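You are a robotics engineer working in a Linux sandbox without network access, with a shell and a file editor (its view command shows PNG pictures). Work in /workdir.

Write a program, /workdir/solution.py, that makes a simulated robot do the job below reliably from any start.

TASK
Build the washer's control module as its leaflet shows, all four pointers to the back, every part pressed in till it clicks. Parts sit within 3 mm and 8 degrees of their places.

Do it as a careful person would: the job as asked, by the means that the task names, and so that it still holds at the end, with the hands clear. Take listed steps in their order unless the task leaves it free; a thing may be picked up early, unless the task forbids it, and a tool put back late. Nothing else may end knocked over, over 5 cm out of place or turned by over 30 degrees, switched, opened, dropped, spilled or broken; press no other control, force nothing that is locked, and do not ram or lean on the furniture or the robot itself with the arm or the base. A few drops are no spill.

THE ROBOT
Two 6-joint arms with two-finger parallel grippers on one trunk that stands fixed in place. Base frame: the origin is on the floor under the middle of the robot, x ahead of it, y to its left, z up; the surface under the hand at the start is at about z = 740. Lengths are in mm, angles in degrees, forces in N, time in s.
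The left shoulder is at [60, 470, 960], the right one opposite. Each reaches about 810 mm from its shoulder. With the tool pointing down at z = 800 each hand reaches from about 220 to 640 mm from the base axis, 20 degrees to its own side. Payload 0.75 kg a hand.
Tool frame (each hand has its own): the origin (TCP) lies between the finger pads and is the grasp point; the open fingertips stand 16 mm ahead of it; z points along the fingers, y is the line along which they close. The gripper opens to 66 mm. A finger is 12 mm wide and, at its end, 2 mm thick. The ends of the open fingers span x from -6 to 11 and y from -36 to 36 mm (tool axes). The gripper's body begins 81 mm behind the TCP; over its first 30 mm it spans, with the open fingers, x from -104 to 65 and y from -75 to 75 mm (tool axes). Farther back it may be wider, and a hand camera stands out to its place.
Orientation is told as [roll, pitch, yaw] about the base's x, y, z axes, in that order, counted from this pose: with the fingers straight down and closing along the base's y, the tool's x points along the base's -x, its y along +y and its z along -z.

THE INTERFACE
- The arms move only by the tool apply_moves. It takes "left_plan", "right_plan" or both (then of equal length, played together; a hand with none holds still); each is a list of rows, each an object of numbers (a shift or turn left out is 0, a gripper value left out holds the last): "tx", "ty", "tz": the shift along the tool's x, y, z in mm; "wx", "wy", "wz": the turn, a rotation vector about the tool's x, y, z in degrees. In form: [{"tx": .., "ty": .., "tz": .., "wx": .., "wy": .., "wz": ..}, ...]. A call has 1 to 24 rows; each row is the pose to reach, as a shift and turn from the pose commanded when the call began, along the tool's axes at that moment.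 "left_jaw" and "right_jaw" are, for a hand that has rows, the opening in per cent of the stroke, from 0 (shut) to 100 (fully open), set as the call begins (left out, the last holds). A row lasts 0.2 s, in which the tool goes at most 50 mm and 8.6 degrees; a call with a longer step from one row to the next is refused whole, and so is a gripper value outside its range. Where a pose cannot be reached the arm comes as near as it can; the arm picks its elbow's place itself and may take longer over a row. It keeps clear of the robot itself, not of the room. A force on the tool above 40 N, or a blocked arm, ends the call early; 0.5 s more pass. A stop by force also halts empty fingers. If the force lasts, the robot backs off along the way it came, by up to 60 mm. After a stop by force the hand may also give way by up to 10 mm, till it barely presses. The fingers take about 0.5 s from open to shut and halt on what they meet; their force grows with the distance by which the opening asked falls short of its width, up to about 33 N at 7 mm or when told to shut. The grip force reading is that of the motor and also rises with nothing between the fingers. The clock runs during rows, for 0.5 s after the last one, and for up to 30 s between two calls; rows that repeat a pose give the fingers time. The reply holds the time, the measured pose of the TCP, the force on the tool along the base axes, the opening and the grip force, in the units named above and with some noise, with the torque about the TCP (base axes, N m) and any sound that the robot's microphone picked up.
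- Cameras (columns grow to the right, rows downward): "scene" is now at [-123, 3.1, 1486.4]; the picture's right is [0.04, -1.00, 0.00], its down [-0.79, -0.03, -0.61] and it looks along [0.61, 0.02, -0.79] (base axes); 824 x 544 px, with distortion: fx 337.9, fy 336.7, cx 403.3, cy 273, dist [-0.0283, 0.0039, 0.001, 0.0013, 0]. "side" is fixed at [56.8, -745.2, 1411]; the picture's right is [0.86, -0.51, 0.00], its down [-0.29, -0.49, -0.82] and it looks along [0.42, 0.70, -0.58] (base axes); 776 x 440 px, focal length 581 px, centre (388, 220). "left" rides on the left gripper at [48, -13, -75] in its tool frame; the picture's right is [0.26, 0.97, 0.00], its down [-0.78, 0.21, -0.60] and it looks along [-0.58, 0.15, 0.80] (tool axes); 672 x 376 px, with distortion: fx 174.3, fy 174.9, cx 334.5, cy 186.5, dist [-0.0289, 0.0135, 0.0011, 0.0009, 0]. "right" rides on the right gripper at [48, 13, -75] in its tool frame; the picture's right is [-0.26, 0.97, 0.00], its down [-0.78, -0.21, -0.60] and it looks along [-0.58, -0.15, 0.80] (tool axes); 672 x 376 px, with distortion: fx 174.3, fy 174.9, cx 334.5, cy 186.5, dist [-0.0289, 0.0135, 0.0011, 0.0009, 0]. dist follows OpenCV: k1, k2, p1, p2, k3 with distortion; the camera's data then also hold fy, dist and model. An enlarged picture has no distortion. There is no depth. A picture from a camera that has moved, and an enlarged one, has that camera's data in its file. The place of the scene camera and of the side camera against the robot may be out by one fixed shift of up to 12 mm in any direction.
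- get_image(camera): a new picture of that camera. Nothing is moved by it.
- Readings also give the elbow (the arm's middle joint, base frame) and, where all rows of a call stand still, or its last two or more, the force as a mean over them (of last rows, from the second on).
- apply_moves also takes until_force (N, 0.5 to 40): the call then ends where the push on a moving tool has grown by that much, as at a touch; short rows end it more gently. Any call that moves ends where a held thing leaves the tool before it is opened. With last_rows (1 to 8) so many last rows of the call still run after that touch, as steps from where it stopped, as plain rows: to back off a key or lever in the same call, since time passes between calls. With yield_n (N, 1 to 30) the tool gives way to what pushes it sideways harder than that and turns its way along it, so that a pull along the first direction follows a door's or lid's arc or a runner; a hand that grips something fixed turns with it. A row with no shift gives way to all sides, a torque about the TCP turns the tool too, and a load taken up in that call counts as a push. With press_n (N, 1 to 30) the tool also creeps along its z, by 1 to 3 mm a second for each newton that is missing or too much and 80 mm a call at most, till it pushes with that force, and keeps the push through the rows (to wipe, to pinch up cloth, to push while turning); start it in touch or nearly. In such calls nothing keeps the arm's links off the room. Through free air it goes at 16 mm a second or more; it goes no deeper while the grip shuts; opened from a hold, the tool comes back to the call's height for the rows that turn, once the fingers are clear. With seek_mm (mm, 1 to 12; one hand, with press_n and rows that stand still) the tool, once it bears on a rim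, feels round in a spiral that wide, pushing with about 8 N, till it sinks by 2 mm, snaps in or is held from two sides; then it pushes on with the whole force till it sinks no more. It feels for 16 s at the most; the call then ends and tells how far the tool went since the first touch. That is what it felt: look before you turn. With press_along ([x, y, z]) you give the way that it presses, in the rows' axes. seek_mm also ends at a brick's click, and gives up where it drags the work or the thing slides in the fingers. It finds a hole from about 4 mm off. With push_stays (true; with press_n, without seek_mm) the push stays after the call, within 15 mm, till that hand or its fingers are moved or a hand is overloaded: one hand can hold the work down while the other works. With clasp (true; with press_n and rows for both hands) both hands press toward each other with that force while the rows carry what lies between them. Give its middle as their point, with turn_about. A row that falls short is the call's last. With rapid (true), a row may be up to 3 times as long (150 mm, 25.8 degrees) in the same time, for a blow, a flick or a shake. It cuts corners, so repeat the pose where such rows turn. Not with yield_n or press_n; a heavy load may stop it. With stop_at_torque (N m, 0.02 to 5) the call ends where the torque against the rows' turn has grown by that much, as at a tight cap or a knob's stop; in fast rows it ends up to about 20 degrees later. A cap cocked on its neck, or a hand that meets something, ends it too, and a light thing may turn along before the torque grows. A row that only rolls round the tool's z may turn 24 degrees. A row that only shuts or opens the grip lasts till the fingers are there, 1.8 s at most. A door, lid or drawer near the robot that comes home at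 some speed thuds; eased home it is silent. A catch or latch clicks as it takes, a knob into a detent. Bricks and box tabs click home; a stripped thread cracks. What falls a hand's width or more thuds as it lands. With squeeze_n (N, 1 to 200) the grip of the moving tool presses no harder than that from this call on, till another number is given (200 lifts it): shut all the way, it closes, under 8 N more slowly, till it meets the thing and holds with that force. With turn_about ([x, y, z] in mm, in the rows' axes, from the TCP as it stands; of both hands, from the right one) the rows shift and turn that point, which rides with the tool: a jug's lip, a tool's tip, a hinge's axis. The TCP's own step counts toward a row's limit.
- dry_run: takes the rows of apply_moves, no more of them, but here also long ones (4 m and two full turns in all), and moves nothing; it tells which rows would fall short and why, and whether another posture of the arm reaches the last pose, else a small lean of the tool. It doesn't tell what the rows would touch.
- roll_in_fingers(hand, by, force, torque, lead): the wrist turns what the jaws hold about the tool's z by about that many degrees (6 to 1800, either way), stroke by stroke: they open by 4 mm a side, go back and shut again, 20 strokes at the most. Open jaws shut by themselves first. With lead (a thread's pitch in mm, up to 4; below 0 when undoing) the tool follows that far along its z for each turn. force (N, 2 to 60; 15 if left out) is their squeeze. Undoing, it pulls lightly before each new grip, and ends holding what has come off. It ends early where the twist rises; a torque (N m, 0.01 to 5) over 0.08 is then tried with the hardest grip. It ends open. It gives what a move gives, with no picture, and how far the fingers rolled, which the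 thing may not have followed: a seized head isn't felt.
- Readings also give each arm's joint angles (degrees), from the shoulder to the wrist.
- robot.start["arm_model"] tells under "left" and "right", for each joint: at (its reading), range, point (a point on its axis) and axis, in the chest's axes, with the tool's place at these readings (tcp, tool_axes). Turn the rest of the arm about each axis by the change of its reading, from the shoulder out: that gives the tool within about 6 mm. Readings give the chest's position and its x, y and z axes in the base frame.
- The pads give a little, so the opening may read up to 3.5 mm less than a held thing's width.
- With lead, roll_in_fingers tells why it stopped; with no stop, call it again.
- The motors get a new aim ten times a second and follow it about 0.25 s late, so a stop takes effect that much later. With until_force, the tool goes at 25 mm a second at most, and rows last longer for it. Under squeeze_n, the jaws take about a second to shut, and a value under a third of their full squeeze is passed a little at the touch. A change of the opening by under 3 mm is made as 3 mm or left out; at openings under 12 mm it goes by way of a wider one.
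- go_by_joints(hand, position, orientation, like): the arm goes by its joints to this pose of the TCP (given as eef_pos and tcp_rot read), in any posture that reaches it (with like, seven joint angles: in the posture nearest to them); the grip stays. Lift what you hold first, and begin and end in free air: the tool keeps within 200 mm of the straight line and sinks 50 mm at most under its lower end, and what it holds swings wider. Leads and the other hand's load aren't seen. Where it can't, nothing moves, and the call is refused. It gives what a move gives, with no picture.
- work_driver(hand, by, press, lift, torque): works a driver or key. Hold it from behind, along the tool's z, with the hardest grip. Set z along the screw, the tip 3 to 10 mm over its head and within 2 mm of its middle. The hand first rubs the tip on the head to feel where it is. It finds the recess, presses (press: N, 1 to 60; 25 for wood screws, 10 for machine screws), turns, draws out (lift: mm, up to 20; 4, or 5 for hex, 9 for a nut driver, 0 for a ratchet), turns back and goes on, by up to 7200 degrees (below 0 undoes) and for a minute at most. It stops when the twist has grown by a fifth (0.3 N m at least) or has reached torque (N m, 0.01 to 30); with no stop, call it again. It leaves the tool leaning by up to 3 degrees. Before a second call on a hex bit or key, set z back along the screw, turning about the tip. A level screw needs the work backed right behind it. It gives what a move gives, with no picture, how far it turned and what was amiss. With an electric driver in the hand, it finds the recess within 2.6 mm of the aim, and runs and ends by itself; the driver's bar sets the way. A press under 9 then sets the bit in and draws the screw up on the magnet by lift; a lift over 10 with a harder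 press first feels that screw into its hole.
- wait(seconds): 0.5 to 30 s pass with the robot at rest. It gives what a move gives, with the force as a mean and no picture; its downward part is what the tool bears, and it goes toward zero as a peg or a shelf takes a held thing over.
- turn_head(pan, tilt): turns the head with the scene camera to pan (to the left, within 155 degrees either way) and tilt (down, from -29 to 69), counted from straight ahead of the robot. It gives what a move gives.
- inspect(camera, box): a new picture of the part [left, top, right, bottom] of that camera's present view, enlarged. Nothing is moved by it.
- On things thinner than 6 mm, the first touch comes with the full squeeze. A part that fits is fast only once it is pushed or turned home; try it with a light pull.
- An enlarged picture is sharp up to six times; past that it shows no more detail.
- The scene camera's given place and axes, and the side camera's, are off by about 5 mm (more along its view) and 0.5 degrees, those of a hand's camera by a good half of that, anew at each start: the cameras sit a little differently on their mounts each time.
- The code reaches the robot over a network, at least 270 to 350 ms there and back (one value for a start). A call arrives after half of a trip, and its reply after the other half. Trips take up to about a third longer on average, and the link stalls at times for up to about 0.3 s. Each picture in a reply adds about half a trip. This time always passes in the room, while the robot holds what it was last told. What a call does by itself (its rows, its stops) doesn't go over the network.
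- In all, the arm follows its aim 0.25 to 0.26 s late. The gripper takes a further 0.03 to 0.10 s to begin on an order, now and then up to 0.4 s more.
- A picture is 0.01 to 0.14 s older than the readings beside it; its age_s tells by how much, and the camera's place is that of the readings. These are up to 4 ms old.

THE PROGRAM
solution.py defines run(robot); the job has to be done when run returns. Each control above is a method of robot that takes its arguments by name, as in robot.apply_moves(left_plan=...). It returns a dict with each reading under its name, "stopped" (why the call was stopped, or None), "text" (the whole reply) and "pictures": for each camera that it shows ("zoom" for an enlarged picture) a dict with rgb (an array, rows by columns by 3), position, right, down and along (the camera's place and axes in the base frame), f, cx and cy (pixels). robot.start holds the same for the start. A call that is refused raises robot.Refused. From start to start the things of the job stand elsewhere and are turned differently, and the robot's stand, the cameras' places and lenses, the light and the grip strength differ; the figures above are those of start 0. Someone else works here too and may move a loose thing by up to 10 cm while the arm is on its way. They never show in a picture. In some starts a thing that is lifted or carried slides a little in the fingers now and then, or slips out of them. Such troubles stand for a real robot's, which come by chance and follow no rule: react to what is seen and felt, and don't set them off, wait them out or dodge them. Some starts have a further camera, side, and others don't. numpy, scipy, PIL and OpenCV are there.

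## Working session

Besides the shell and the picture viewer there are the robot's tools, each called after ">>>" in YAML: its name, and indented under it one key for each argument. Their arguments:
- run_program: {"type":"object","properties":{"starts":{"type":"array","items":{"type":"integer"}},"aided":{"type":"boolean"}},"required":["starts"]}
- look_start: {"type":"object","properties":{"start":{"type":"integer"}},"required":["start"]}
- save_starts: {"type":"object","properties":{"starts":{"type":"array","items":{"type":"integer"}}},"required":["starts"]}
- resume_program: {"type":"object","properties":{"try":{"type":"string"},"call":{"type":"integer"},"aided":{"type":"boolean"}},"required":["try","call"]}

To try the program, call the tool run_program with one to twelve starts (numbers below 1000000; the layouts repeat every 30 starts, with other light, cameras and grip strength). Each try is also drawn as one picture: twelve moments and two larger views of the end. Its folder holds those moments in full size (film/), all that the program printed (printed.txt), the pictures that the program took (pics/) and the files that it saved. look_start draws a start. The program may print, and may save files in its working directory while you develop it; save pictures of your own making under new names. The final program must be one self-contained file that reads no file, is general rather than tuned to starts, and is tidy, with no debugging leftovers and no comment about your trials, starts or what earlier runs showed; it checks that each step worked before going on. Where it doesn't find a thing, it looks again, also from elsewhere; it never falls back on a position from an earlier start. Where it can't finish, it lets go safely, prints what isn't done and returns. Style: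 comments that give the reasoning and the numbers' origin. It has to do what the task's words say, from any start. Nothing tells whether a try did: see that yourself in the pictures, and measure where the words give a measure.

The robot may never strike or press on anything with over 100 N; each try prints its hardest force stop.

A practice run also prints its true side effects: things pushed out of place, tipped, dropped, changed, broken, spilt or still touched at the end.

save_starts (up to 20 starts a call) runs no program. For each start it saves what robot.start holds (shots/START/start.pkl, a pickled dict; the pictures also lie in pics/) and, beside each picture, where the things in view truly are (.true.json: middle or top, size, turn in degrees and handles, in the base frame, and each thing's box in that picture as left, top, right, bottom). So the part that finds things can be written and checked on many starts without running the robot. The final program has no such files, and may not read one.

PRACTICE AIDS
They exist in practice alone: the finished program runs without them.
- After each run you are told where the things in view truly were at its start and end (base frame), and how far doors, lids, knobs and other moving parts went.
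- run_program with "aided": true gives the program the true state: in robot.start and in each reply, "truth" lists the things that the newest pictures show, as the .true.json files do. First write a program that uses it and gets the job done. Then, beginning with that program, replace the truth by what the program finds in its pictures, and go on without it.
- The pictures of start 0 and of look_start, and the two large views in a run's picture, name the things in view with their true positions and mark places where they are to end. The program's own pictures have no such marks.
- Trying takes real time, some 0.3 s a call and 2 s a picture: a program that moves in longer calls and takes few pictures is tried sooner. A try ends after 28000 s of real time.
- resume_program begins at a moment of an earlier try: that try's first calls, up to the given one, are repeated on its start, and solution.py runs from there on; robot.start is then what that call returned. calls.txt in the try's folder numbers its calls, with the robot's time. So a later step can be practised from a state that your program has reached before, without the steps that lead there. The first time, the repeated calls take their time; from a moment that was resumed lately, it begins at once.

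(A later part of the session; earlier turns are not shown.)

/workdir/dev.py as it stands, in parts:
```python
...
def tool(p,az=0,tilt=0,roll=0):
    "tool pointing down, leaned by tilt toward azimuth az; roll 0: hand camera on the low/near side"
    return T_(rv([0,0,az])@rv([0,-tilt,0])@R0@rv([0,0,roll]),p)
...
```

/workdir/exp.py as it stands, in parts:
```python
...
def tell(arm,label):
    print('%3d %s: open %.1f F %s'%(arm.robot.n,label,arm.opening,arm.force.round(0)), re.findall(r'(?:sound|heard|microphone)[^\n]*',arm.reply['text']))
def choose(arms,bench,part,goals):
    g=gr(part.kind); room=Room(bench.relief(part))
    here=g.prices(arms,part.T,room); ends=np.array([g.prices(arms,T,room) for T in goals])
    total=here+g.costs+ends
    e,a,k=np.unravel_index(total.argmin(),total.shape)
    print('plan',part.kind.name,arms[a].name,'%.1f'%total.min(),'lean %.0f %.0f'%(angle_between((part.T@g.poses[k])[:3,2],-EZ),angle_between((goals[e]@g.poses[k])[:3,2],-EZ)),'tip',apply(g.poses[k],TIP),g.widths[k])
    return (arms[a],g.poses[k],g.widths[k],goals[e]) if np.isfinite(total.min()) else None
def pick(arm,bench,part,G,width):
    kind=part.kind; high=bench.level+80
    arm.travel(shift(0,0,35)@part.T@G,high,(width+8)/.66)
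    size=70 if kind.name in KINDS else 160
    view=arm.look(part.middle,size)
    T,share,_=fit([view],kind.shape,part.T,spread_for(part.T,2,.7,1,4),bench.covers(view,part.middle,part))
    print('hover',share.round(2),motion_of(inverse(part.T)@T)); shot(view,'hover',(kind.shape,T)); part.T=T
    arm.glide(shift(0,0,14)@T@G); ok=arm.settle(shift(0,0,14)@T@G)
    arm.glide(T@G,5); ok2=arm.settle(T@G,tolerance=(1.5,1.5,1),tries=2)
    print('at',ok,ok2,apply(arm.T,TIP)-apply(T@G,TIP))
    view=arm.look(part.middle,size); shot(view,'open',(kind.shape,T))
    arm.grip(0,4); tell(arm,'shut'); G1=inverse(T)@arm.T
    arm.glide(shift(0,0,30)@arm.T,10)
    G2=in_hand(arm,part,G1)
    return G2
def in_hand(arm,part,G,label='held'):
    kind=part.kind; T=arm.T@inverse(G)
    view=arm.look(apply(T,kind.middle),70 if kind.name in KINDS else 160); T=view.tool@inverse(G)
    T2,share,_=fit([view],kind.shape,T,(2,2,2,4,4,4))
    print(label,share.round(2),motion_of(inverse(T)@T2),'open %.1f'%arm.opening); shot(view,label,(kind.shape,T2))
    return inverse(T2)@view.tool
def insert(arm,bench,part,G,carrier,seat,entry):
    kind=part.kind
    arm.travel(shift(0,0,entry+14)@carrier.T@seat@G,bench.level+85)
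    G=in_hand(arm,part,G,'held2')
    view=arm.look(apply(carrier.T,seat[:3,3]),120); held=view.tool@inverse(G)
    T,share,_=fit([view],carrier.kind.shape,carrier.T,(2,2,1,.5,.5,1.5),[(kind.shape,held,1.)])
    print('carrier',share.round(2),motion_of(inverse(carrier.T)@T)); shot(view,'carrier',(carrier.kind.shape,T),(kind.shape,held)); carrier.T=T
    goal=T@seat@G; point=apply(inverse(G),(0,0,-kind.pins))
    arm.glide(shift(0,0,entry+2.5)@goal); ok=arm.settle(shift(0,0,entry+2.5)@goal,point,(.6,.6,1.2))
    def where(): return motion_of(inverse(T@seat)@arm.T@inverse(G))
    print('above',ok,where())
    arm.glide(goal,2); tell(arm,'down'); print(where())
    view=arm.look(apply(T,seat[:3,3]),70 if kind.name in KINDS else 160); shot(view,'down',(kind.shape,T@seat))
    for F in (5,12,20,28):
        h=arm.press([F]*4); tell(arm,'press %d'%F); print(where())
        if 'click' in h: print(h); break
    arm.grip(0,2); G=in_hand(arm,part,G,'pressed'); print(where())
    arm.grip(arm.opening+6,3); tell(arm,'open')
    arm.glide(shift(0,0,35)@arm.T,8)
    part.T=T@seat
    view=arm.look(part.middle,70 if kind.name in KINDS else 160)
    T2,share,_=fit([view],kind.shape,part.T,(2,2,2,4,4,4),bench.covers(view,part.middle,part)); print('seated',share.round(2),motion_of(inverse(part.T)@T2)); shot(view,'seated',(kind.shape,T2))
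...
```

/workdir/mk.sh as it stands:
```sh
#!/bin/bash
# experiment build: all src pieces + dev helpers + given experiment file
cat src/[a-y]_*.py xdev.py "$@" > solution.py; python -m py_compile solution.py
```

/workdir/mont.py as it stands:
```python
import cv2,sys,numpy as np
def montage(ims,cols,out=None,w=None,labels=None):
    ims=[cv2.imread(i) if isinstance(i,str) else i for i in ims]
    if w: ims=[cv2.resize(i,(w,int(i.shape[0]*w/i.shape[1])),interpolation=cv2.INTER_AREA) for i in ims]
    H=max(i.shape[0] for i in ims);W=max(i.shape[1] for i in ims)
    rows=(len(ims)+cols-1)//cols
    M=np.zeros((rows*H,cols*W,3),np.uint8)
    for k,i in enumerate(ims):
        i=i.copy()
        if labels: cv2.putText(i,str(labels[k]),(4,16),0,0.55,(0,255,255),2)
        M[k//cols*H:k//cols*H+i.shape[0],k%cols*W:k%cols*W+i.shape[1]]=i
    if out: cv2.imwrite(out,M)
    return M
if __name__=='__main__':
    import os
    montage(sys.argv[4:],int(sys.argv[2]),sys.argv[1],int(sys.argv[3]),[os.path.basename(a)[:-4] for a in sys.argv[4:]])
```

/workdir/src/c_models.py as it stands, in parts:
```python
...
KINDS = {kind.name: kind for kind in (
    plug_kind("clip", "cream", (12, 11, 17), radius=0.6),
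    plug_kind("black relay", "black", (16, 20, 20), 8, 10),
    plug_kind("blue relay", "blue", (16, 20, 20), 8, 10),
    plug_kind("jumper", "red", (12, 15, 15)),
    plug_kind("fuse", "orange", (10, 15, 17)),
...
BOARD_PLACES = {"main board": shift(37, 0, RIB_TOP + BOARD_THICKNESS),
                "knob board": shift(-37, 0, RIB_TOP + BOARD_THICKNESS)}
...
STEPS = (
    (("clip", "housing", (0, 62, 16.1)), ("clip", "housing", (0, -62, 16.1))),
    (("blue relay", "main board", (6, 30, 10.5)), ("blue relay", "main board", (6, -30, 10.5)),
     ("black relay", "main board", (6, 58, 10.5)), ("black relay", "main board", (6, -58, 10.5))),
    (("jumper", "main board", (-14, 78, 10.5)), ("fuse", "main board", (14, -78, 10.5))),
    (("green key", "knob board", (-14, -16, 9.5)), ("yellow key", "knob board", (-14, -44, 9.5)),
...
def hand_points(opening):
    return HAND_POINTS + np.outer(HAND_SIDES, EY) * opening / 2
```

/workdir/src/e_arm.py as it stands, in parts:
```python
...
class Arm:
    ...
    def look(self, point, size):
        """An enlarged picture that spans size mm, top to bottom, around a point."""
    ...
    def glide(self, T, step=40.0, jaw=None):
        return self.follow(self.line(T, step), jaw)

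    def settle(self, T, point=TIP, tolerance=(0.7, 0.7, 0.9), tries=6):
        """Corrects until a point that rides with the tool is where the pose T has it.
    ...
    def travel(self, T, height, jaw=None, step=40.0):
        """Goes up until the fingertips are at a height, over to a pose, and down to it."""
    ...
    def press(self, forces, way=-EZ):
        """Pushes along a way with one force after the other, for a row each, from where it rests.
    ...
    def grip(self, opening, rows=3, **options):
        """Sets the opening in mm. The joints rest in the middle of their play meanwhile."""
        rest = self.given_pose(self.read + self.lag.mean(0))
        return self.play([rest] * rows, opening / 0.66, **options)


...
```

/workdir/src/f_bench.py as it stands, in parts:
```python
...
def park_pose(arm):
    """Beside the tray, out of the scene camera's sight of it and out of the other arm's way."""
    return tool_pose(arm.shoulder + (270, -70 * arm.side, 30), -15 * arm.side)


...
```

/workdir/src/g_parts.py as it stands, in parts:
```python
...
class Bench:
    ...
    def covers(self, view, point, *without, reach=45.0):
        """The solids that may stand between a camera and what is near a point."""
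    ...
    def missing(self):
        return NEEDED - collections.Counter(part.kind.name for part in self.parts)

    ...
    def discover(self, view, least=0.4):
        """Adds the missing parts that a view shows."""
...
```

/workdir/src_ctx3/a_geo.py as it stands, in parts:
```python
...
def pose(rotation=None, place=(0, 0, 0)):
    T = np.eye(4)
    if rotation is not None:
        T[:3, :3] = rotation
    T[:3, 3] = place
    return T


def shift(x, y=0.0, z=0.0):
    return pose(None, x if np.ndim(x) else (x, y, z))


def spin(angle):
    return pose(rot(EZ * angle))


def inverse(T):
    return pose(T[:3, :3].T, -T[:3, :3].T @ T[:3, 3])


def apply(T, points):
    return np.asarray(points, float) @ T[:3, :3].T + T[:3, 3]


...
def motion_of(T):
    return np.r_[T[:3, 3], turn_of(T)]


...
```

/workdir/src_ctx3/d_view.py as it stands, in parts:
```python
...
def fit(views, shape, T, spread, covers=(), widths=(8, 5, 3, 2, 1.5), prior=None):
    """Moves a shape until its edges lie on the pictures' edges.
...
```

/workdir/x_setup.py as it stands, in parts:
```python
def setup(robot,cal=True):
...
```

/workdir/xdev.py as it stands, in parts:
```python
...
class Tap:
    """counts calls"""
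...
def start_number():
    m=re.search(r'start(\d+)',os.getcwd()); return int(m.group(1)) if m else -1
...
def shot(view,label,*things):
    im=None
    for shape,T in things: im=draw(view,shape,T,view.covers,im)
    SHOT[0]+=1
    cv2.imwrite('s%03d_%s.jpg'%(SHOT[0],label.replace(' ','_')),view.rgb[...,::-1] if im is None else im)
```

View /workdir/tmp/o.png

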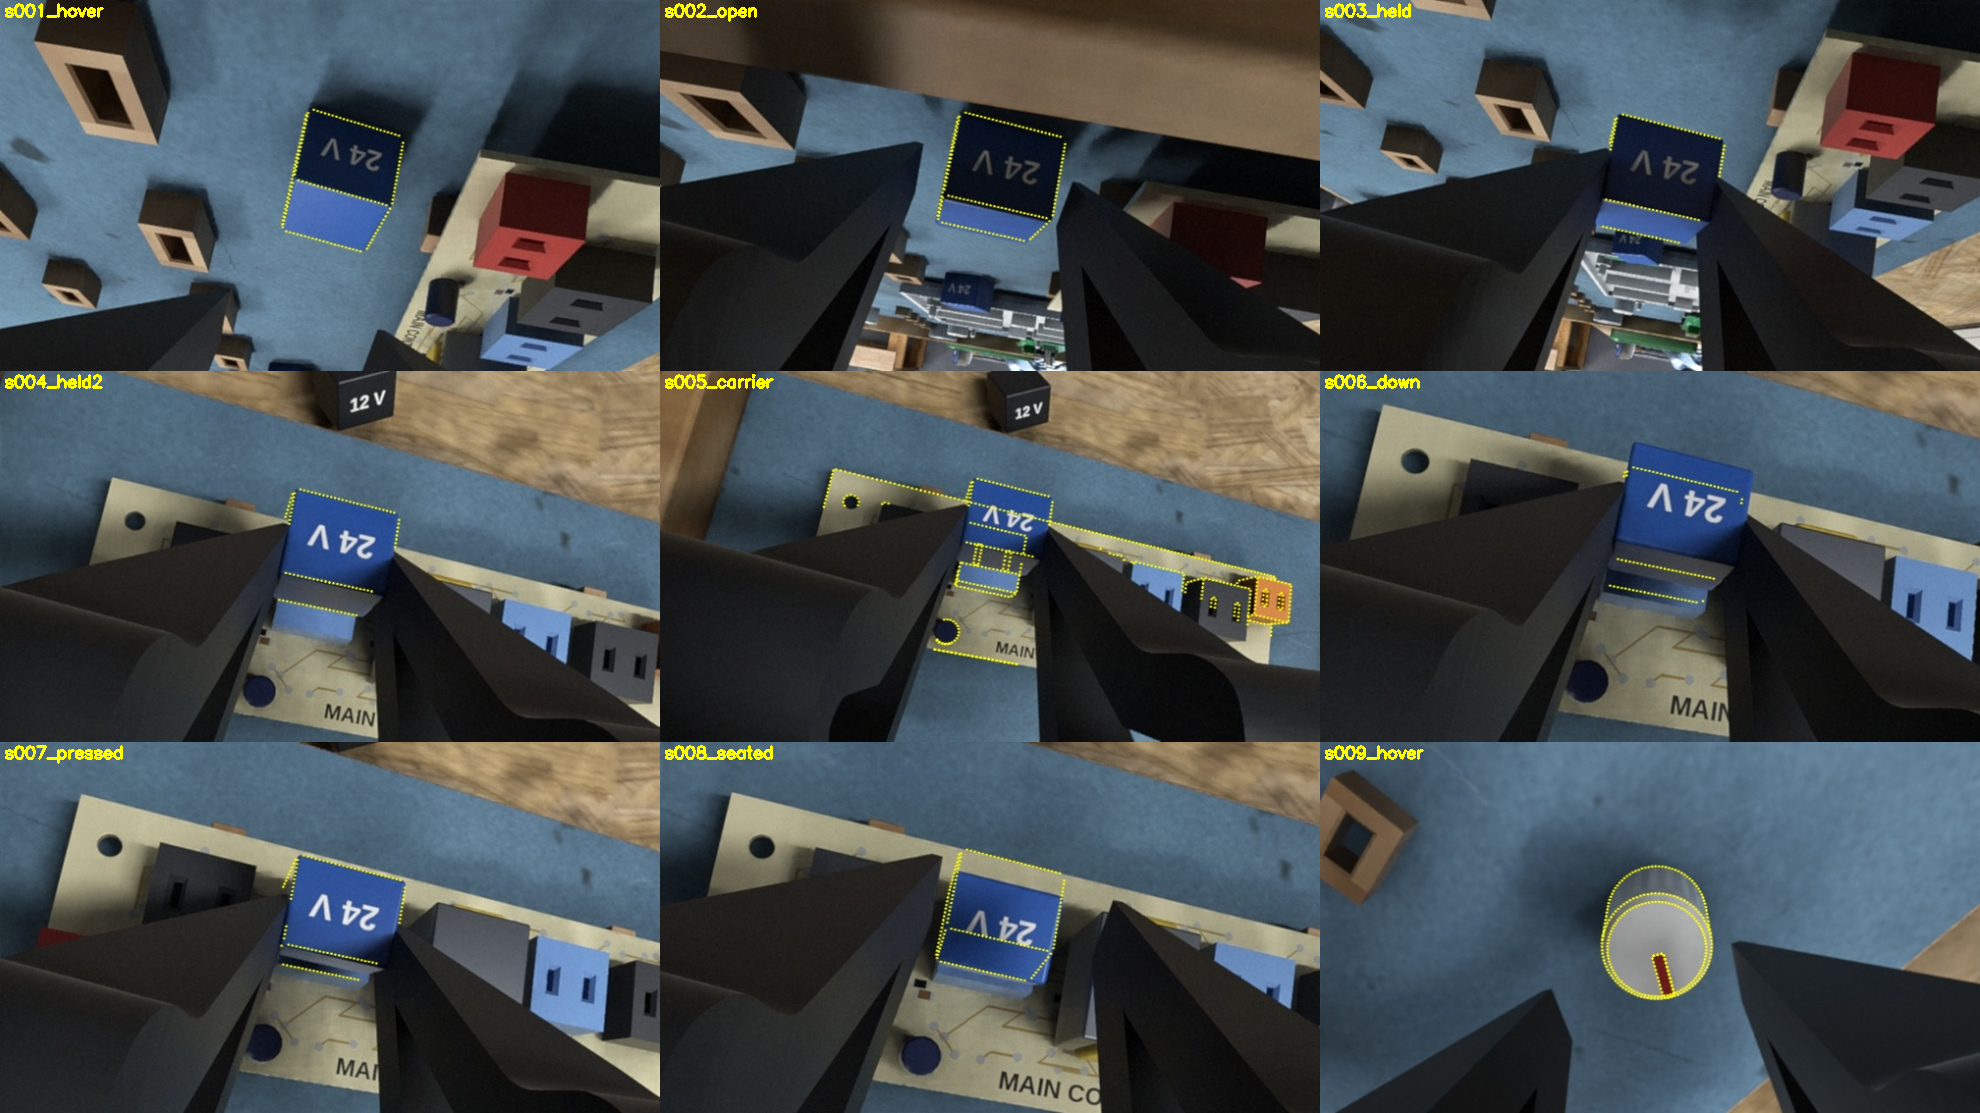

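```bash
cd /workdir && python - <<'E'
s=open('exp.py').read()
a=s.index('def insert(')
s=s[:a]+'''def poke(arm,bench,part,T,forces=(4,8,12,16,20,24,28,32)):
    kind=part.kind; R=pose(arm.T[:3,:3]); pts=hand_points(0); low=apply(R,pts); point=pts[low[:,2]<low[:,2].min()+.7].mean(0)
    top=apply(T,(0,0,kind.height)); P=shift(top-apply(R,point))@R
    arm.glide(shift(0,0,8)@P,jaw=0); arm.settle(shift(0,0,6)@P,point,(1,1,2),3); arm.glide(shift(0,0,2)@P,2)
    for F in forces:
        arm.press([F]*3); tell(arm,'poke %d %s'%(F,apply(inverse(T),apply(arm.T,point))-(0,0,kind.height)))
        if 'snap' in arm.reply['text']: break
    arm.press([10,0]); arm.glide(shift(0,0,25)@P,8,jaw=60)
def insert(arm,bench,part,G,carrier,seat,entry):
    kind=part.kind
    arm.travel(shift(0,0,entry+14)@carrier.T@seat@G,bench.level+85)
    G=in_hand(arm,part,G,'held2')
    view=arm.look(apply(carrier.T,seat[:3,3]),120 if kind.name in KINDS else 220); held=view.tool@inverse(G)
    view.covers=view.covers+[(kind.shape,held,1.)]
    T,share,_=fit([view],carrier.kind.shape,carrier.T,(2,2,1,.5,.5,1.5),bench.covers(view,apply(carrier.T,seat[:3,3]),part,carrier,reach=100))
    print('carrier',share.round(2),motion_of(inverse(carrier.T)@T)); shot(view,'carrier',(carrier.kind.shape,T)); carrier.T=T
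    goal=T@seat@G; point=apply(inverse(G),(0,0,-kind.pins))
    arm.glide(shift(0,0,entry+3)@goal); ok=arm.settle(shift(0,0,entry+3)@goal,point,(.6,.6,1.2))
    def where(): return motion_of(inverse(T@seat)@arm.T@inverse(G))
    print('above',ok,where())
    for z in np.arange(entry-1,-.1,-2):
        arm.glide(shift(0,0,z)@goal,2); tell(arm,'down %.0f %s'%(z,where()[:3]))
        if where()[2]>z+1.6: break
    view=arm.look(apply(T,seat[:3,3]),70 if kind.name in KINDS else 200); shot(view,'down',(kind.shape,T@seat))
    snap=False
    for F in (4,8,12,16):
        h=arm.press([F]*3); tell(arm,'press %d %s'%(F,where()[:3]))
        if 'snap' in h: snap=True; break
    arm.press([4,0]); G=in_hand(arm,part,G,'pressed'); print(where())
    arm.grip(arm.opening+6,3); tell(arm,'open')
    arm.glide(shift(0,0,25)@arm.T,8)
    part.T=T@seat
    def seated():
        view=arm.look(part.middle,70 if kind.name in KINDS else 200)
        T2,share,_=max([fit([view],kind.shape,part.T@shift(0,0,z),(2,2,2,4,4,4),bench.covers(view,part.middle,part)) for z in(0,3,6)],key=lambda r:r[1]); print('seated',share.round(2),motion_of(inverse(part.T)@T2)); shot(view,'seated',(kind.shape,T2))
        return T2
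    T2=seated()
    if not snap: poke(arm,bench,part,T2 if kind.name in KINDS else T2@shift(kind.handles[0][0]*(1,1,0))); seated()
def boards(arms,bench):
    housing=bench.carriers['housing']; goal=shift(-100,0,0)@housing.T
    arm,G,width,_=choose(arms,bench,housing,[goal])
    G=pick(arm,bench,housing,G,width,lift=0)
    arm.glide(shift(0,0,.5)@goal@G,10); tell(arm,'dragged'); G=in_hand(arm,housing,G); housing.T=arm.T@inverse(G); print(motion_of(inverse(goal)@housing.T))
    arm.grip(width+8); arm.travel(park_pose(arm),bench.level+85)
    for name,seat in BOARD_PLACES.items():
        part=bench.carriers[name]
        arm,G,width,_=choose(arms,bench,part,[housing.T@seat])
        G=pick(arm,bench,part,G,width)
        insert(arm,bench,part,G,housing,seat,8.6)
        arm.travel(park_pose(arm),bench.level+85)
def run(robot):
    robot=Tap(robot)
    arms,tray,view=setup(robot)
    bench=Bench(tray); bench.discover(view); print('missing',dict(bench.missing()))
    if start_number()==12: return boards(arms,bench)
    done=0
    for name,on,place in [*STEPS[1],*STEPS[3],*STEPS[2],*STEPS[0]]:
        carrier=bench.carriers[on]
        for part in [p for p in bench.parts if p.kind.name==name and not p.seat]:
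            seats=[shift(place)]+([] if part.kind.round else [shift(place)@spin(180)])
            plan=choose(arms,bench,part,[carrier.T@s for s in seats])
            if plan is None: continue
            arm,G,width,goal=plan; seat=inverse(carrier.T)@goal; part.seat=1
            try:
                G=pick(arm,bench,part,G,width)
                insert(arm,bench,part,G,carrier,seat,part.kind.pins or 14.3)
            except Trouble as e: print('TROUBLE',e); return
            arm.travel(park_pose(arm),bench.level+85); done+=1
            break
        if done==3: break
'''
s=s.replace("def pick(arm,bench,part,G,width):","def pick(arm,bench,part,G,width,lift=30):").replace("    arm.glide(shift(0,0,30)@arm.T,10)","    if lift: arm.glide(shift(0,0,lift)@arm.T,10)")
s=s.replace("    print('plan'","    if np.isfinite(total.min()): print('plan'")
s=s.replace("""print('%3d %s: open %.1f F %s'%(arm.robot.n,label,arm.opening,arm.force.round(0)), re.findall(r'(?:sound|heard|microphone)[^\\n]*',arm.reply['text']))""","""print('%d %s F %s'%(arm.robot.n,label,arm.force.round(0)), *re.findall(r'heard[^\\n]*',arm.reply['text']))""")
s+='''
_run=run
def run(robot):
    import contextlib
    with open('log.txt','w',buffering=1) as f, contextlib.redirect_stdout(f): _run(robot)
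'''
open('exp.py','w').write(s)
E
./mk.sh x_setup.py exp.py
```

```text
(no output)
```

>>> run_program:
  starts: [0,3,6,12]

```text
start 0: the program ran to its end; ended at 83 s after 53 calls; force stops 1, the hardest at 40 N; side effects: none; picture: runs/015_start0/film.png
truly, at the start (base frame, mm): nylon clip middle [368.0, -73.0, 758.0], turned 99.0 degrees; nylon clip middle [350.0, -167.0, 758.0], turned -19.0 degrees; main circuit board middle [556.0, 200.0, 773.0], turned -90.0 degrees; knob circuit board middle [556.0, -260.0, 772.0], turned -90.0 degrees; black relay middle [639.0, 232.0, 750.0], turned -58.0 degrees; blue relay middle [504.0, 265.0, 759.0], turned 170.0 degrees; blue relay middle [490.0, 90.0, 759.0], turned -159.0 degrees; black relay middle [435.0, 116.0, 759.0], turned -97.0 degrees; jumper plug middle [340.0, 236.0, 757.0], turned -84.0 degrees; plug-in fuse middle [372.0, 289.0, 756.0], turned -90.0 degrees; cycle dial middle [429.0, -364.0, 760.0], turned -112.0 degrees; option knob middle [375.0, -219.0, 760.0], turned -175.0 degrees; option knob middle [387.0, -32.0, 760.0], turned -58.0 degrees; option knob middle [352.0, -261.0, 760.0], turned 57.0 degrees; display module middle [335.0, 53.0, 761.0], turned -4.0 degrees; green key middle [634.0, -160.0, 748.0], turned -82.0 degrees
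truly, at the end (base frame, mm): nylon clip middle [368.0, -73.0, 758.0], turned 99.0 degrees; nylon clip middle [350.0, -167.0, 758.0], turned -19.0 degrees; main circuit board middle [556.0, 201.0, 773.0], turned -90.0 degrees; knob circuit board middle [556.0, -260.0, 772.0], turned -90.0 degrees; black relay middle [639.0, 232.0, 750.0], turned -58.0 degrees; blue relay middle [558.0, 231.0, 783.0], turned 90.0 degrees; blue relay middle [490.0, 90.0, 759.0], turned -159.0 degrees; black relay middle [435.0, 116.0, 759.0], turned -97.0 degrees; jumper plug middle [340.0, 236.0, 757.0], turned -84.0 degrees; plug-in fuse middle [372.0, 289.0, 756.0], turned -90.0 degrees; cycle dial middle [429.0, -364.0, 760.0], turned -112.0 degrees; option knob middle [375.0, -219.0, 760.0], turned -175.0 degrees; option knob middle [387.0, -32.0, 760.0], turned -58.0 degrees; option knob middle [352.0, -261.0, 760.0], turned 57.0 degrees; display module middle [335.0, 53.0, 761.0], turned -4.0 degrees; green key middle [634.0, -160.0, 748.0], turned -82.0 degrees

start 3: the program ran to its end; ended at 347 s after 159 calls; force stops 0; side effects: none; picture: runs/015_start3/film.png
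truly, at the start (base frame, mm): nylon clip middle [307.0, 176.0, 758.0], turned 177.0 degrees; nylon clip middle [354.0, 36.0, 758.0], turned 36.0 degrees; main circuit board middle [556.0, 400.0, 773.0], turned -90.0 degrees; knob circuit board middle [556.0, -60.0, 772.0], turned -90.0 degrees; black relay middle [312.0, 18.0, 759.0], turned -6.0 degrees; blue relay middle [321.0, 250.0, 759.0], turned -21.0 degrees; blue relay middle [314.0, 375.0, 759.0], turned 68.0 degrees; black relay middle [636.0, 417.0, 750.0], turned -91.0 degrees; jumper plug middle [354.0, 77.0, 757.0], turned -94.0 degrees; plug-in fuse middle [406.0, 429.0, 765.0], turned 100.0 degrees; cycle dial middle [312.0, 105.0, 760.0], turned 84.0 degrees; option knob middle [359.0, 305.0, 760.0], turned 105.0 degrees; option knob middle [308.0, -92.0, 760.0], turned 88.0 degrees; option knob middle [385.0, 131.0, 760.0], turned -165.0 degrees; display module middle [420.0, 258.0, 761.0], turned 31.0 degrees; green key middle [348.0, -165.0, 757.0], turned -71.0 degrees
truly, at the end (base frame, mm): nylon clip middle [311.0, 172.0, 758.0], turned -179.0 degrees; nylon clip middle [527.0, 108.0, 776.0], turned 92.0 degrees; main circuit board middle [548.0, 396.0, 773.0], turned -89.0 degrees; knob circuit board middle [564.0, -61.0, 772.0], turned -89.0 degrees; black relay middle [319.0, 14.0, 759.0], turned -6.0 degrees; blue relay middle [325.0, 246.0, 759.0], turned -20.0 degrees; blue relay middle [317.0, 370.0, 759.0], turned 68.0 degrees; black relay middle [637.0, 417.0, 750.0], turned -89.0 degrees; jumper plug middle [360.0, 73.0, 757.0], turned -93.0 degrees; plug-in fuse middle [563.0, 319.0, 778.0], turned 90.0 degrees; cycle dial middle [318.0, 101.0, 760.0], turned 84.0 degrees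; option knob middle [362.0, 301.0, 760.0], turned 106.0 degrees; option knob middle [316.0, -96.0, 760.0], turned 89.0 degrees; option knob middle [390.0, 128.0, 760.0], turned -164.0 degrees; display module middle [424.0, 255.0, 761.0], turned 31.0 degrees; green key middle [357.0, -169.0, 757.0], turned -71.0 degrees

start 6: the program ran to its end; ended at 428 s after 201 calls; force stops 0; side effects: none; picture: runs/015_start6/film.png
truly, at the start (base frame, mm): nylon clip middle [374.0, 64.0, 758.0], turned 92.0 degrees; nylon clip middle [660.0, -128.0, 747.0], turned -61.0 degrees; main circuit board middle [556.0, 300.0, 773.0], turned -90.0 degrees; knob circuit board middle [556.0, -160.0, 772.0], turned -90.0 degrees; black relay middle [619.0, 137.0, 759.0], turned -112.0 degrees; blue relay middle [363.0, 197.0, 759.0], turned -166.0 degrees; blue relay middle [342.0, 380.0, 759.0], turned 85.0 degrees; black relay middle [319.0, 342.0, 759.0], turned -87.0 degrees; jumper plug middle [427.0, 275.0, 757.0], turned 69.0 degrees; plug-in fuse middle [374.0, 371.0, 756.0], turned -31.0 degrees; cycle dial middle [349.0, -235.0, 760.0], turned -105.0 degrees; option knob middle [359.0, 16.0, 760.0], turned -27.0 degrees; option knob middle [345.0, -101.0, 760.0], turned 97.0 degrees; option knob middle [362.0, -42.0, 760.0], turned 62.0 degrees; display module middle [412.0, 176.0, 761.0], turned 1.0 degrees; green key middle [614.0, -199.0, 757.0], turned -158.0 degrees
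truly, at the end (base frame, mm): nylon clip middle [374.0, 64.0, 758.0], turned 92.0 degrees; nylon clip middle [660.0, -128.0, 747.0], turned -61.0 degrees; main circuit board middle [566.0, 313.0, 773.0], turned -91.0 degrees; knob circuit board middle [556.0, -160.0, 772.0], turned -90.0 degrees; black relay middle [513.0, 223.0, 765.0], turned -154.0 degrees; blue relay middle [566.0, 343.0, 783.0], turned 89.0 degrees; blue relay middle [350.0, 415.0, 759.0], turned 85.0 degrees; black relay middle [319.0, 342.0, 759.0], turned -87.0 degrees; jumper plug middle [427.0, 275.0, 757.0], turned 69.0 degrees; plug-in fuse middle [374.0, 371.0, 756.0], turned -31.0 degrees; cycle dial middle [349.0, -235.0, 760.0], turned -105.0 degrees; option knob middle [359.0, 16.0, 760.0], turned -27.0 degrees; option knob middle [345.0, -101.0, 760.0], turned 97.0 degrees; option knob middle [362.0, -42.0, 760.0], turned 62.0 degrees; display module middle [412.0, 176.0, 761.0], turned 1.0 degrees; green key middle [614.0, -199.0, 757.0], turned -158.0 degrees

start 12: the program crashed; ended at 291 s after 116 calls; force stops 0; side effects: none; picture: runs/015_start12/film.png
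truly, at the start (base frame, mm): nylon clip middle [375.0, -94.0, 758.0], turned -110.0 degrees; nylon clip middle [438.0, -186.0, 758.0], turned -63.0 degrees; main circuit board middle [606.0, 300.0, 773.0], turned -90.0 degrees; knob circuit board middle [606.0, -160.0, 772.0], turned -90.0 degrees; black relay middle [386.0, 382.0, 759.0], turned -120.0 degrees; blue relay middle [474.0, 254.0, 759.0], turned 4.0 degrees; blue relay middle [442.0, 193.0, 759.0], turned 2.0 degrees; black relay middle [452.0, 357.0, 759.0], turned 116.0 degrees; jumper plug middle [381.0, 346.0, 757.0], turned 18.0 degrees; plug-in fuse middle [372.0, 161.0, 756.0], turned 165.0 degrees; cycle dial middle [379.0, -241.0, 760.0], turned -34.0 degrees; option knob middle [413.0, -43.0, 760.0], turned -154.0 degrees; option knob middle [359.0, -187.0, 760.0], turned -178.0 degrees; option knob middle [551.0, -244.0, 760.0], turned 29.0 degrees; display module middle [686.0, 206.0, 750.0], turned 93.0 degrees; green key middle [655.0, -208.0, 757.0], turned 48.0 degrees
truly, at the end (base frame, mm): nylon clip middle [375.0, -94.0, 758.0], turned -110.0 degrees; nylon clip middle [438.0, -186.0, 758.0], turned -63.0 degrees; main circuit board middle [514.0, 79.0, 777.0], turned -88.0 degrees; knob circuit board middle [606.0, -160.0, 772.0], turned -90.0 degrees; black relay middle [386.0, 382.0, 759.0], turned -120.0 degrees; blue relay middle [474.0, 254.0, 759.0], turned 4.0 degrees; blue relay middle [442.0, 193.0, 759.0], turned 2.0 degrees; black relay middle [452.0, 357.0, 759.0], turned 116.0 degrees; jumper plug middle [381.0, 346.0, 757.0], turned 18.0 degrees; plug-in fuse middle [372.0, 161.0, 756.0], turned 165.0 degrees; cycle dial middle [379.0, -241.0, 760.0],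 turned -34.0 degrees; option knob middle [413.0, -43.0, 760.0], turned -154.0 degrees; option knob middle [359.0, -187.0, 760.0], turned -178.0 degrees; option knob middle [551.0, -244.0, 760.0], turned 29.0 degrees; display module middle [686.0, 206.0, 750.0], turned 93.0 degrees; green key middle [655.0, -208.0, 757.0], turned 48.0 degrees
Traceback (most recent call last):
  File "solution.py", line 1760, in run
    with open('log.txt','w',buffering=1) as f, contextlib.redirect_stdout(f): _run(robot)
                                                                              ~~~~^^^^^^^
  File "solution.py", line 1740, in run
    if start_number()==12: return boards(arms,bench)
                                  ~~~~~~^^^^^^^^^^^^
  File "solution.py", line 1732, in boards
    arm,G,width,_=choose(arms,bench,part,[housing.T@seat])
    ^^^^^^^^^^^^^
TypeError: cannot unpack non-iterable NoneType object
```

```bash
cd /workdir; for n in 0 12 3; do echo == $n; cat runs/015_start$n/log.txt; done
```

```text
== 0
missing {'black relay': 1}
plan blue relay left 5.2 lean 45 45 tip [ 2.25  0.   14.33] 20.0
hover 0.96 [-0.58  0.4  -1.01  0.88 -0.47 -0.26]
at True True [-0.18 -0.17  0.27]
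22 shut F [ 1. -0.  0.]
held 0.95 [ 0.12 -0.13  2.37 -0.56  0.3   0.37] open 18.5
held2 0.98 [-0.19 -0.35 -0.35 -2.15 -0.27  1.06] open 18.5
carrier 0.96 [-0.45 -0.09  0.33 -0.08 -0.06  0.02]
above True [ 0.35  0.07 10.22 -0.07 -0.09  0.15]
30 down 7 [ 0.78 -0.32  6.97] F [-2.  1.  2.]
31 down 5 [-0.07 -0.09  6.94] F [-4.  2.  5.]
33 press 4 [-0.75  0.45  6.75] F [ 5. -4.  9.]
34 press 8 [-0.24  0.2   6.62] F [ 3. -2. 12.]
35 press 12 [-0.03  0.01  6.61] F [ 2. -0. 14.]
36 press 16 [ 0.33 -0.24  6.25] F [ 4. -0. 17.]
pressed 0.9 [-0.48  0.16  0.28  0.77  1.52 -0.64] open 18.5
[ 0.3  -1.26  6.32  0.74  1.2  -1.64]
39 open F [-0. -1. -1.]
seated 0.96 [ 0.57 -0.96  7.14  1.62  2.44 -2.16]
47 poke 4 [ 6.64 -1.29 -8.82] F [ 2. -0.  1.]
48 poke 8 [ 10.04  -1.03 -11.25] F [-0.  1. 14.]
49 poke 12 [ 13.96  -0.7  -13.  ] F [ 2. -1. 16.]
50 poke 16 [ 15.59  -0.63 -13.41] F [14. -6. 24.]
51 poke 20 [ 17.63  -0.81 -14.01] F [12. -5. 27.]
52 poke 24 [ 20.59  -1.05 -14.35] F [12. -7. 29.]
TROUBLE the left arm was stopped: stopped in row 3 (left hand): the force on the tool passed its limit at 40 N (the readings are from after the stop); the commanded pose is now the measured one
== 12
tray [567.71  74.94 745.51   0.05  -0.01   0.35] 0.9264844958409477
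left 8 [0.3 0.2 0.6 0.2 0.7 0.3 0.6 0.2]
True [ 0.39 -0.09 -0.56 -2.37  1.84 -2.68] [-2.87 -0.23  1.4  -0.25 -0.06  0.04]
right 8 [0.3 0.3 1.4 0.2 0.1 0.2 0.5 0.5]
True [ 0.51 -0.14  0.82 -0.7  -2.78  1.92] [ 0.4  -0.43 -2.66  0.16  0.22  0.03]
missing {}
plan housing left 0.9 lean 0 0 tip [-52.5  62.    9.7] 6.0
hover 0.88 [ 0.04 -0.12  0.18  0.07 -0.12 -0.  ]
at False False [-0.56  0.4  -2.89]
71 shut F [-4.  2. -1.]
held 0.87 [-1.3  -0.19  0.54 -0.22  0.11 -0.12] open 5.5
73 dragged F [ 8. -4. -1.]
held 0.87 [ 2.72  1.16  1.34 -0.42  0.2   1.32] open 5.5
[ 7.58  4.42  0.32  0.06 -0.01  2.28]
plan main board left 0.1 lean 10 10 tip [-2.38  0.    6.  ] 22.0
hover 0.95 [-0.11 -0.46 -0.17 -0.08  0.21  0.03]
at True True [ 0.57 -0.38  0.75]
88 shut F [-6.  1. -1.]
held 0.92 [-1.28 -0.71  0.43 -0.2  -0.46 -0.02] open 21.1
held2 0.94 [ 0.03  0.01 -0.03 -0.   -0.11  0.  ] open 21.1
carrier 0.99 [-0.51 -0.38 -0.26 -0.07 -0.04 -0.23]
above False [-0.74  1.54 10.54  0.59  0.25  0.04]
101 down 8 [ 0.62 -0.16  7.81] F [ 2. -3.  0.]
102 down 6 [ 1.04 -0.38  7.19] F [ 3. -3.  7.]
103 down 4 [ 1.6  -0.75  7.1 ] F [-4.  3. 10.]
105 press 4 [ 1.56 -0.75  7.09] F [-5.  3.  7.]
106 press 8 [ 1.56 -0.75  6.99] F [-3.  3.  9.]
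107 press 12 [ 1.09 -0.29  6.9 ] F [-2.  2. 13.]
108 press 16 [-2.41  2.43 -0.9 ] F [ 3. -1. 11.] heard: snap
pressed 0.94 [ 0.22 -0.18  1.25 -0.83 -0.82  0.39] open 21.3
[-0.8   2.59  0.18  0.03 -0.38  0.34]
111 open F [-7.  5.  1.]
seated 0.95 [-0.71  2.9   0.31 -0.07 -0.28  0.42]
== 3
tray [524.8  169.77 751.44   0.28  -0.23   0.06] 0.9194326597837207
left 8 [0.2 0.3 0.7 0.1 0.2 0.2 0.9 0.3]
True [ 1.27 -0.01  0.15 -4.51  0.72  0.81] [ 0.42 -3.37 -1.96 -0.08  0.14 -0.01]
right 8 [0.5 0.2 1.  0.4 0.2 0.3 0.6 0.3]
True [-0.64 -0.02  0.31  1.98  0.36  0.99] [-1.95 -2.09 -2.24 -0.02  0.22  0.02]
missing {'black relay': 2}
plan fuse left 0.3 lean 2 0 tip [0.  0.  3.5] 10.0
hover 0.95 [-0.67 -0.21 -0.7  -0.41  1.21  4.77]
at True True [-0.45  0.33  0.1 ]
66 shut F [2. 0. 0.]
held 0.92 [-1.15 -0.48  0.59 -1.23 -0.92 -0.43] open 9.0
held2 0.81 [ 0.07 -0.04  0.09 -0.01 -0.12 -0.26] open 9.0
carrier 0.98 [-0.01  0.15  0.2  -0.01  0.11  0.13]
above False [-0.52 -0.07  6.95 -0.11  0.38 -0.07]
79 down 6 [-0.79 -0.09  6.65] F [ 6. -1. -1.]
80 down 4 [-0.22 -0.55  4.65] F [ 2. -1.  6.]
81 down 2 [ 0.45 -0.9   3.55] F [-1. -1.  6.]
82 down 0 [ 0.48 -1.67  2.33] F [ 1. -1.  6.]
84 press 4 [ 0.09 -2.15  0.51] F [ 0. -1.  6.]
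85 press 8 [-0.76 -3.43 -1.4 ] F [ 5. -1.  9.]
86 press 12 [-0.84 -3.6  -1.78] F [ 4. -1. 17.]
87 press 16 [-1.04 -3.7  -1.88] F [-2.  0. 16.]
pressed 0.88 [-0.14 -0.06 -0.18 -0.78  0.64 -0.17] open 9.0
[-1.11 -2.02 -2.15 -1.1   0.41 -0.6 ]
90 open F [ 2. -1.  0.]
seated 0.85 [-1.11  1.35  5.66 -0.83  2.02 -0.27]
98 poke 4 [-1.19 -0.02 -1.99] F [ 3. -1.  6.]
99 poke 8 [-1.46 -1.22 -3.88] F [ 6. -2. 10.]
100 poke 12 [-4.31 -3.21 -8.64] F [ 5. -2. 14.]
101 poke 16 [ -5.03  -5.44 -10.33] F [ 5. -3. 16.]
102 poke 20 [ -5.79  -7.65 -12.02] F [ 5. -3. 18.]
103 poke 24 [ -8.88  -9.31 -19.94] F [ 6. -4. 17.] heard: snap
seated 0.59 [-0.49  0.75  2.81  2.94 -0.36 -0.87]
plan clip left 4.6 lean 49 45 tip [ 0.  2. 10.] 12.0
hover 0.92 [-1.14  0.79  0.6  -0.86  0.75  0.14]
at True False [-0.04  0.89 -2.79]
119 shut F [ 4. -2.  1.]
held 0.81 [ 0.13 -0.3   1.25 -1.45  0.57 -0.32] open 11.1
held2 0.62 [ 0.05  0.03  0.4   0.03 -0.55  0.05] open 10.9
carrier 0.85 [ 0.66  0.39  0.29 -0.22 -0.01  0.01]
above True [ 0.44 -0.14 10.27  0.27 -0.37 -0.06]
132 down 6 [0.91 0.04 7.24] F [-7.  4.  5.]
133 down 4 [ 1.28 -0.03  6.86] F [-7.  4.  7.]
135 press 4 [ 1.38 -0.13  6.75] F [-0.  2. 11.]
136 press 8 [ 1.44 -0.2   6.52] F [ 1.  2. 16.]
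137 press 12 [ 1.26 -0.23  6.33] F [-3.  3. 16.]
138 press 16 [ 0.48 -0.35  4.97] F [ 2. -2. 16.]
pressed 0.72 [ 0.09 -0.25  0.21 -1.22 -0.34  0.53] open 10.9
[ 0.86 -0.03  4.87 -1.74  0.13  1.4 ]
141 open F [ 0. -1. -0.]
seated 0.85 [ 0.71  0.15  5.61 -1.91  0.24  1.25]
148 poke 4 [-4.66  4.53 -8.33] F [ 2. -1.  2.]
149 poke 8 [ -9.7    9.47 -23.  ] F [ 0. -0.  1.]
150 poke 12 [-14.05  13.44 -33.36] F [ 2. -0. 12.]
151 poke 16 [-14.16  13.51 -33.81] F [ 5. -1. 18.]
152 poke 20 [-14.54  13.54 -34.22] F [ 5. -2. 21.]
153 poke 24 [-15.17  13.68 -34.91] F [ 1.  1. 26.]
154 poke 28 [-15.25  13.75 -35.06] F [ 4. -2. 27.]
155 poke 32 [-15.49  13.78 -35.48] F [ 7. -4. 30.]
seated 0.46 [-0.64  0.51 -0.36  0.11  6.26  0.89]
```

```bash
cd /workdir && cat runs/015_start6/log.txt
```

```text
tray [522.43  74.45 740.51   0.22   0.21   0.17] 0.9334361181442583
left 8 [0.4 0.2 0.7 0.  0.6 0.1 0.7 0.1]
True [-0.08 -0.21 -0.36 -0.07 -0.42  1.38] [ 2.93 -1.61 -1.02 -0.17 -0.12 -0.02]
right 8 [0.7 0.2 0.4 0.3 2.  0.8 0.5 0.8]
True [ 0.58 -0.16  0.54 -1.15 -0.5   0.12] [ 2.92 -1.88 -1.11 -0.17  0.26  0.  ]
missing {'clip': 1}
plan blue relay left 5.5 lean 50 40 tip [ 0.    0.   14.33] 20.0
hover 0.97 [-0.04  0.5  -0.9  -0.23 -0.17 -0.25]
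at True True [-0.15  0.42 -0.13]
66 shut F [ 1.  1. -1.]
held 0.94 [-0.57 -0.57  1.8  -1.41  0.17  0.66] open 18.5
held2 0.95 [ 0.06 -0.63  0.91 -1.35  0.6   0.41] open 18.5
carrier 0.94 [-0.25  0.01  0.15 -0.08  0.08  0.01]
above True [ 0.32 -0.42 10.97  0.03  0.04  0.38]
74 down 7 [-0.79 -0.71  8.55] F [-5.  1.  6.]
75 down 5 [-1.97 -0.19  8.39] F [-1.  1.  5.]
77 press 4 [-1.77 -0.18  8.08] F [ 4. -0.  5.]
78 press 8 [-1.29 -0.26  7.58] F [ 6. -1.  9.]
79 press 12 [-0.25 -0.85  7.25] F [ 5. -1. 13.]
80 press 16 [ 0.37 -1.14  7.04] F [ 4. -1. 16.]
pressed 0.94 [-0.21 -0.31  0.14 -1.22  0.7   0.14] open 18.5
[ 0.89 -1.41  6.69 -1.64  1.45 -0.48]
83 open F [ 2. -1. -1.]
seated 0.97 [ 0.76 -0.46  7.06  1.87  0.67 -1.28]
89 poke 4 [ 1.66 -0.75 -1.34] F [ 2. -0.  5.]
90 poke 8 [ 2.91 -0.95 -2.25] F [ 1. -1. 11.]
91 poke 12 [ 4.91 -2.41 -3.73] F [-2.  0. 14.]
92 poke 16 [ 7.92 -2.22 -5.87] F [ 3. -3. 16.]
93 poke 20 [ 8.22 -2.21 -5.98] F [ 6. -2. 19.]
94 poke 24 [ 9.15 -2.4  -6.17] F [ 4. -2. 22.]
95 poke 28 [10.28 -2.22 -6.79] F [ 2. -3. 24.]
96 poke 32 [12.79 -2.31 -8.72] F [ 2. -3. 29.]
seated 0.63 [ 0.75 -0.85 -0.44  0.37  0.43  2.32]
plan blue relay left 6.1 lean 40 50 tip [ 2.25  0.   12.17] 20.0
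hover 0.07 [ 0.06 -0.03  0.64  0.55  0.01  0.03]
at True True [ 1.16 -0.5  -0.1 ]
107 shut F [ 1. -0. -1.]
held 0.42 [0.05 0.22 0.2  4.33 0.61 1.41] open 0.0
held2 0.32 [-0.04  0.14  0.61 -0.82 -1.26 -0.73] open 0.0
carrier 0.91 [ 4.13  0.88  0.22 -0.01 -0.14 -2.46]
above True [-0.23 -0.19 10.95 -0.06  0.02  0.06]
119 down 7 [0.59 0.24 5.57] F [-3.  1.  3.]
120 down 5 [-0.22  0.79  3.66] F [-4.  2.  2.]
121 down 3 [0.9  1.   1.53] F [ 2. -1.  2.]
122 down 1 [ 0.39 -0.88 -0.85] F [-4.  3.  2.]
124 press 4 [ 3.87 -2.1  -7.01] F [ 1. -1.  1.]
125 press 8 [ 12.39  -5.36 -18.84] F [-0.  0.  1.]
126 press 12 [ 13.7   -6.16 -20.18] F [ 3. -2. 14.]
127 press 16 [ 15.28  -7.62 -20.28] F [ 1. -1. 14.]
pressed 0.58 [-1.1   0.35  1.89  0.21 -0.76  3.49] open 0.0
[ 13.41  -7.02 -17.    -1.04  -3.17   3.58]
130 open F [ 2. -1. -1.]
seated 0.52 [ 0.31 -0.52  5.94 -0.07  0.12  0.44]
137 poke 4 [ 4.31 -1.23 -6.4 ] F [ 1. -1.  1.]
138 poke 8 [ 11.4   -4.28 -18.16] F [1. 0. 1.]
139 poke 12 [ 20.21  -8.55 -34.26] F [ 1. -0.  1.]
140 poke 16 [ 22.86  -9.86 -36.69] F [ 4. -2. 16.]
141 poke 20 [ 23.57 -10.29 -36.89] F [ 7. -4. 18.]
142 poke 24 [ 24.21 -10.66 -36.98] F [ 9. -4. 22.]
143 poke 28 [ 24.49 -10.83 -37.07] F [ 9. -4. 26.]
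144 poke 32 [ 24.67 -11.03 -37.07] F [10. -5. 29.]
seated 0.42 [ 1.76  0.7   1.26 -1.1   4.72  2.95]
plan black relay left 8.3 lean 40 50 tip [ 4.5  0.  10. ] 20.0
hover 0.93 [ 0.02 -0.26  0.36 -0.42 -0.85  1.01]
at True False [-1.04  0.17 -2.64]
162 shut F [ 1. -1.  0.]
held 0.93 [ 1.79  0.42 -1.09  0.42 -0.13 -0.67] open 18.5
held2 0.91 [-0.52 -0.07 -0.38 -0.14 -1.6  -0.09] open 18.5
carrier 0.38 [-1.24 -1.38 -0.43 -0.24  0.45  1.81]
above True [-0.12  0.14 11.28  0.08 -0.44  0.02]
174 down 7 [0.3  0.82 6.57] F [ 2. -2.  2.]
175 down 5 [0.33 0.87 6.59] F [ 1. -2.  5.]
176 down 3 [-1.1   1.64  6.66] F [-5.  2.  6.]
178 press 4 [-1.48  1.85  6.59] F [ 4. -3.  7.]
179 press 8 [-1.31  1.71  6.6 ] F [ 5. -2.  9.]
180 press 12 [-0.94  1.69  6.41] F [ 7. -4. 14.]
181 press 16 [-0.44  1.65  6.3 ] F [ 6. -4. 14.]
pressed 0.92 [-0.25 -0.09 -0.03 -0.06 -0.07  0.57] open 18.5
[-1.18  1.52  7.36  0.21  0.57  0.59]
184 open F [ 0.  0. -2.]
seated 0.4 [-0.31  1.36  3.4   0.72 -1.38 -1.52]
190 poke 4 [ 2.83 -1.66 -5.16] F [ 1. -0.  1.]
191 poke 8 [  8.14  -5.23 -17.76] F [ 1. -1.  1.]
192 poke 12 [ 12.31  -7.34 -26.89] F [ 2. -1.  9.]
193 poke 16 [ 12.39  -7.59 -26.89] F [ 8. -5. 15.]
194 poke 20 [ 12.65  -7.68 -26.89] F [ 8. -3. 18.]
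195 poke 24 [ 12.68  -7.73 -26.87] F [ 7. -4. 20.]
196 poke 28 [ 12.64  -7.94 -26.76] F [10. -4. 24.]
197 poke 32 [ 12.81  -8.11 -26.75] F [11. -5. 25.]
seated 0.35 [ 0.76  0.77  6.58 -2.57  0.03  3.28]
```

```bash
cd /workdir && ls runs/015_start6/*.jpg runs/015_start3/*.jpg | xargs -n1 basename | tr '\n' ' '; python mont.py tmp/o.png 3 660 runs/015_start6/s00[6-9]*.jpg runs/015_start0/s00[6-8]*.jpg runs/015_start3/s01[5-8]*.jpg runs/015_start3/s009*.jpg
```

```text
s001_hover.jpg s002_open.jpg s003_held.jpg s004_held2.jpg s005_carrier.jpg s006_down.jpg s007_pressed.jpg s008_seated.jpg s009_seated.jpg s010_hover.jpg s011_open.jpg s012_held.jpg s013_held2.jpg s014_carrier.jpg s015_down.jpg s016_pressed.jpg s017_seated.jpg s018_seated.jpg s001_hover.jpg s002_open.jpg s003_held.jpg s004_held2.jpg s005_carrier.jpg s006_down.jpg s007_pressed.jpg s008_seated.jpg s009_seated.jpg s010_hover.jpg s011_open.jpg s012_held.jpg s013_held2.jpg s014_carrier.jpg s015_down.jpg s016_pressed.jpg s017_seated.jpg s018_seated.jpg s019_hover.jpg s020_open.jpg s021_held.jpg s022_held2.jpg s023_carrier.jpg s024_down.jpg s025_pressed.jpg s026_seated.jpg s027_seated.jpg 
```

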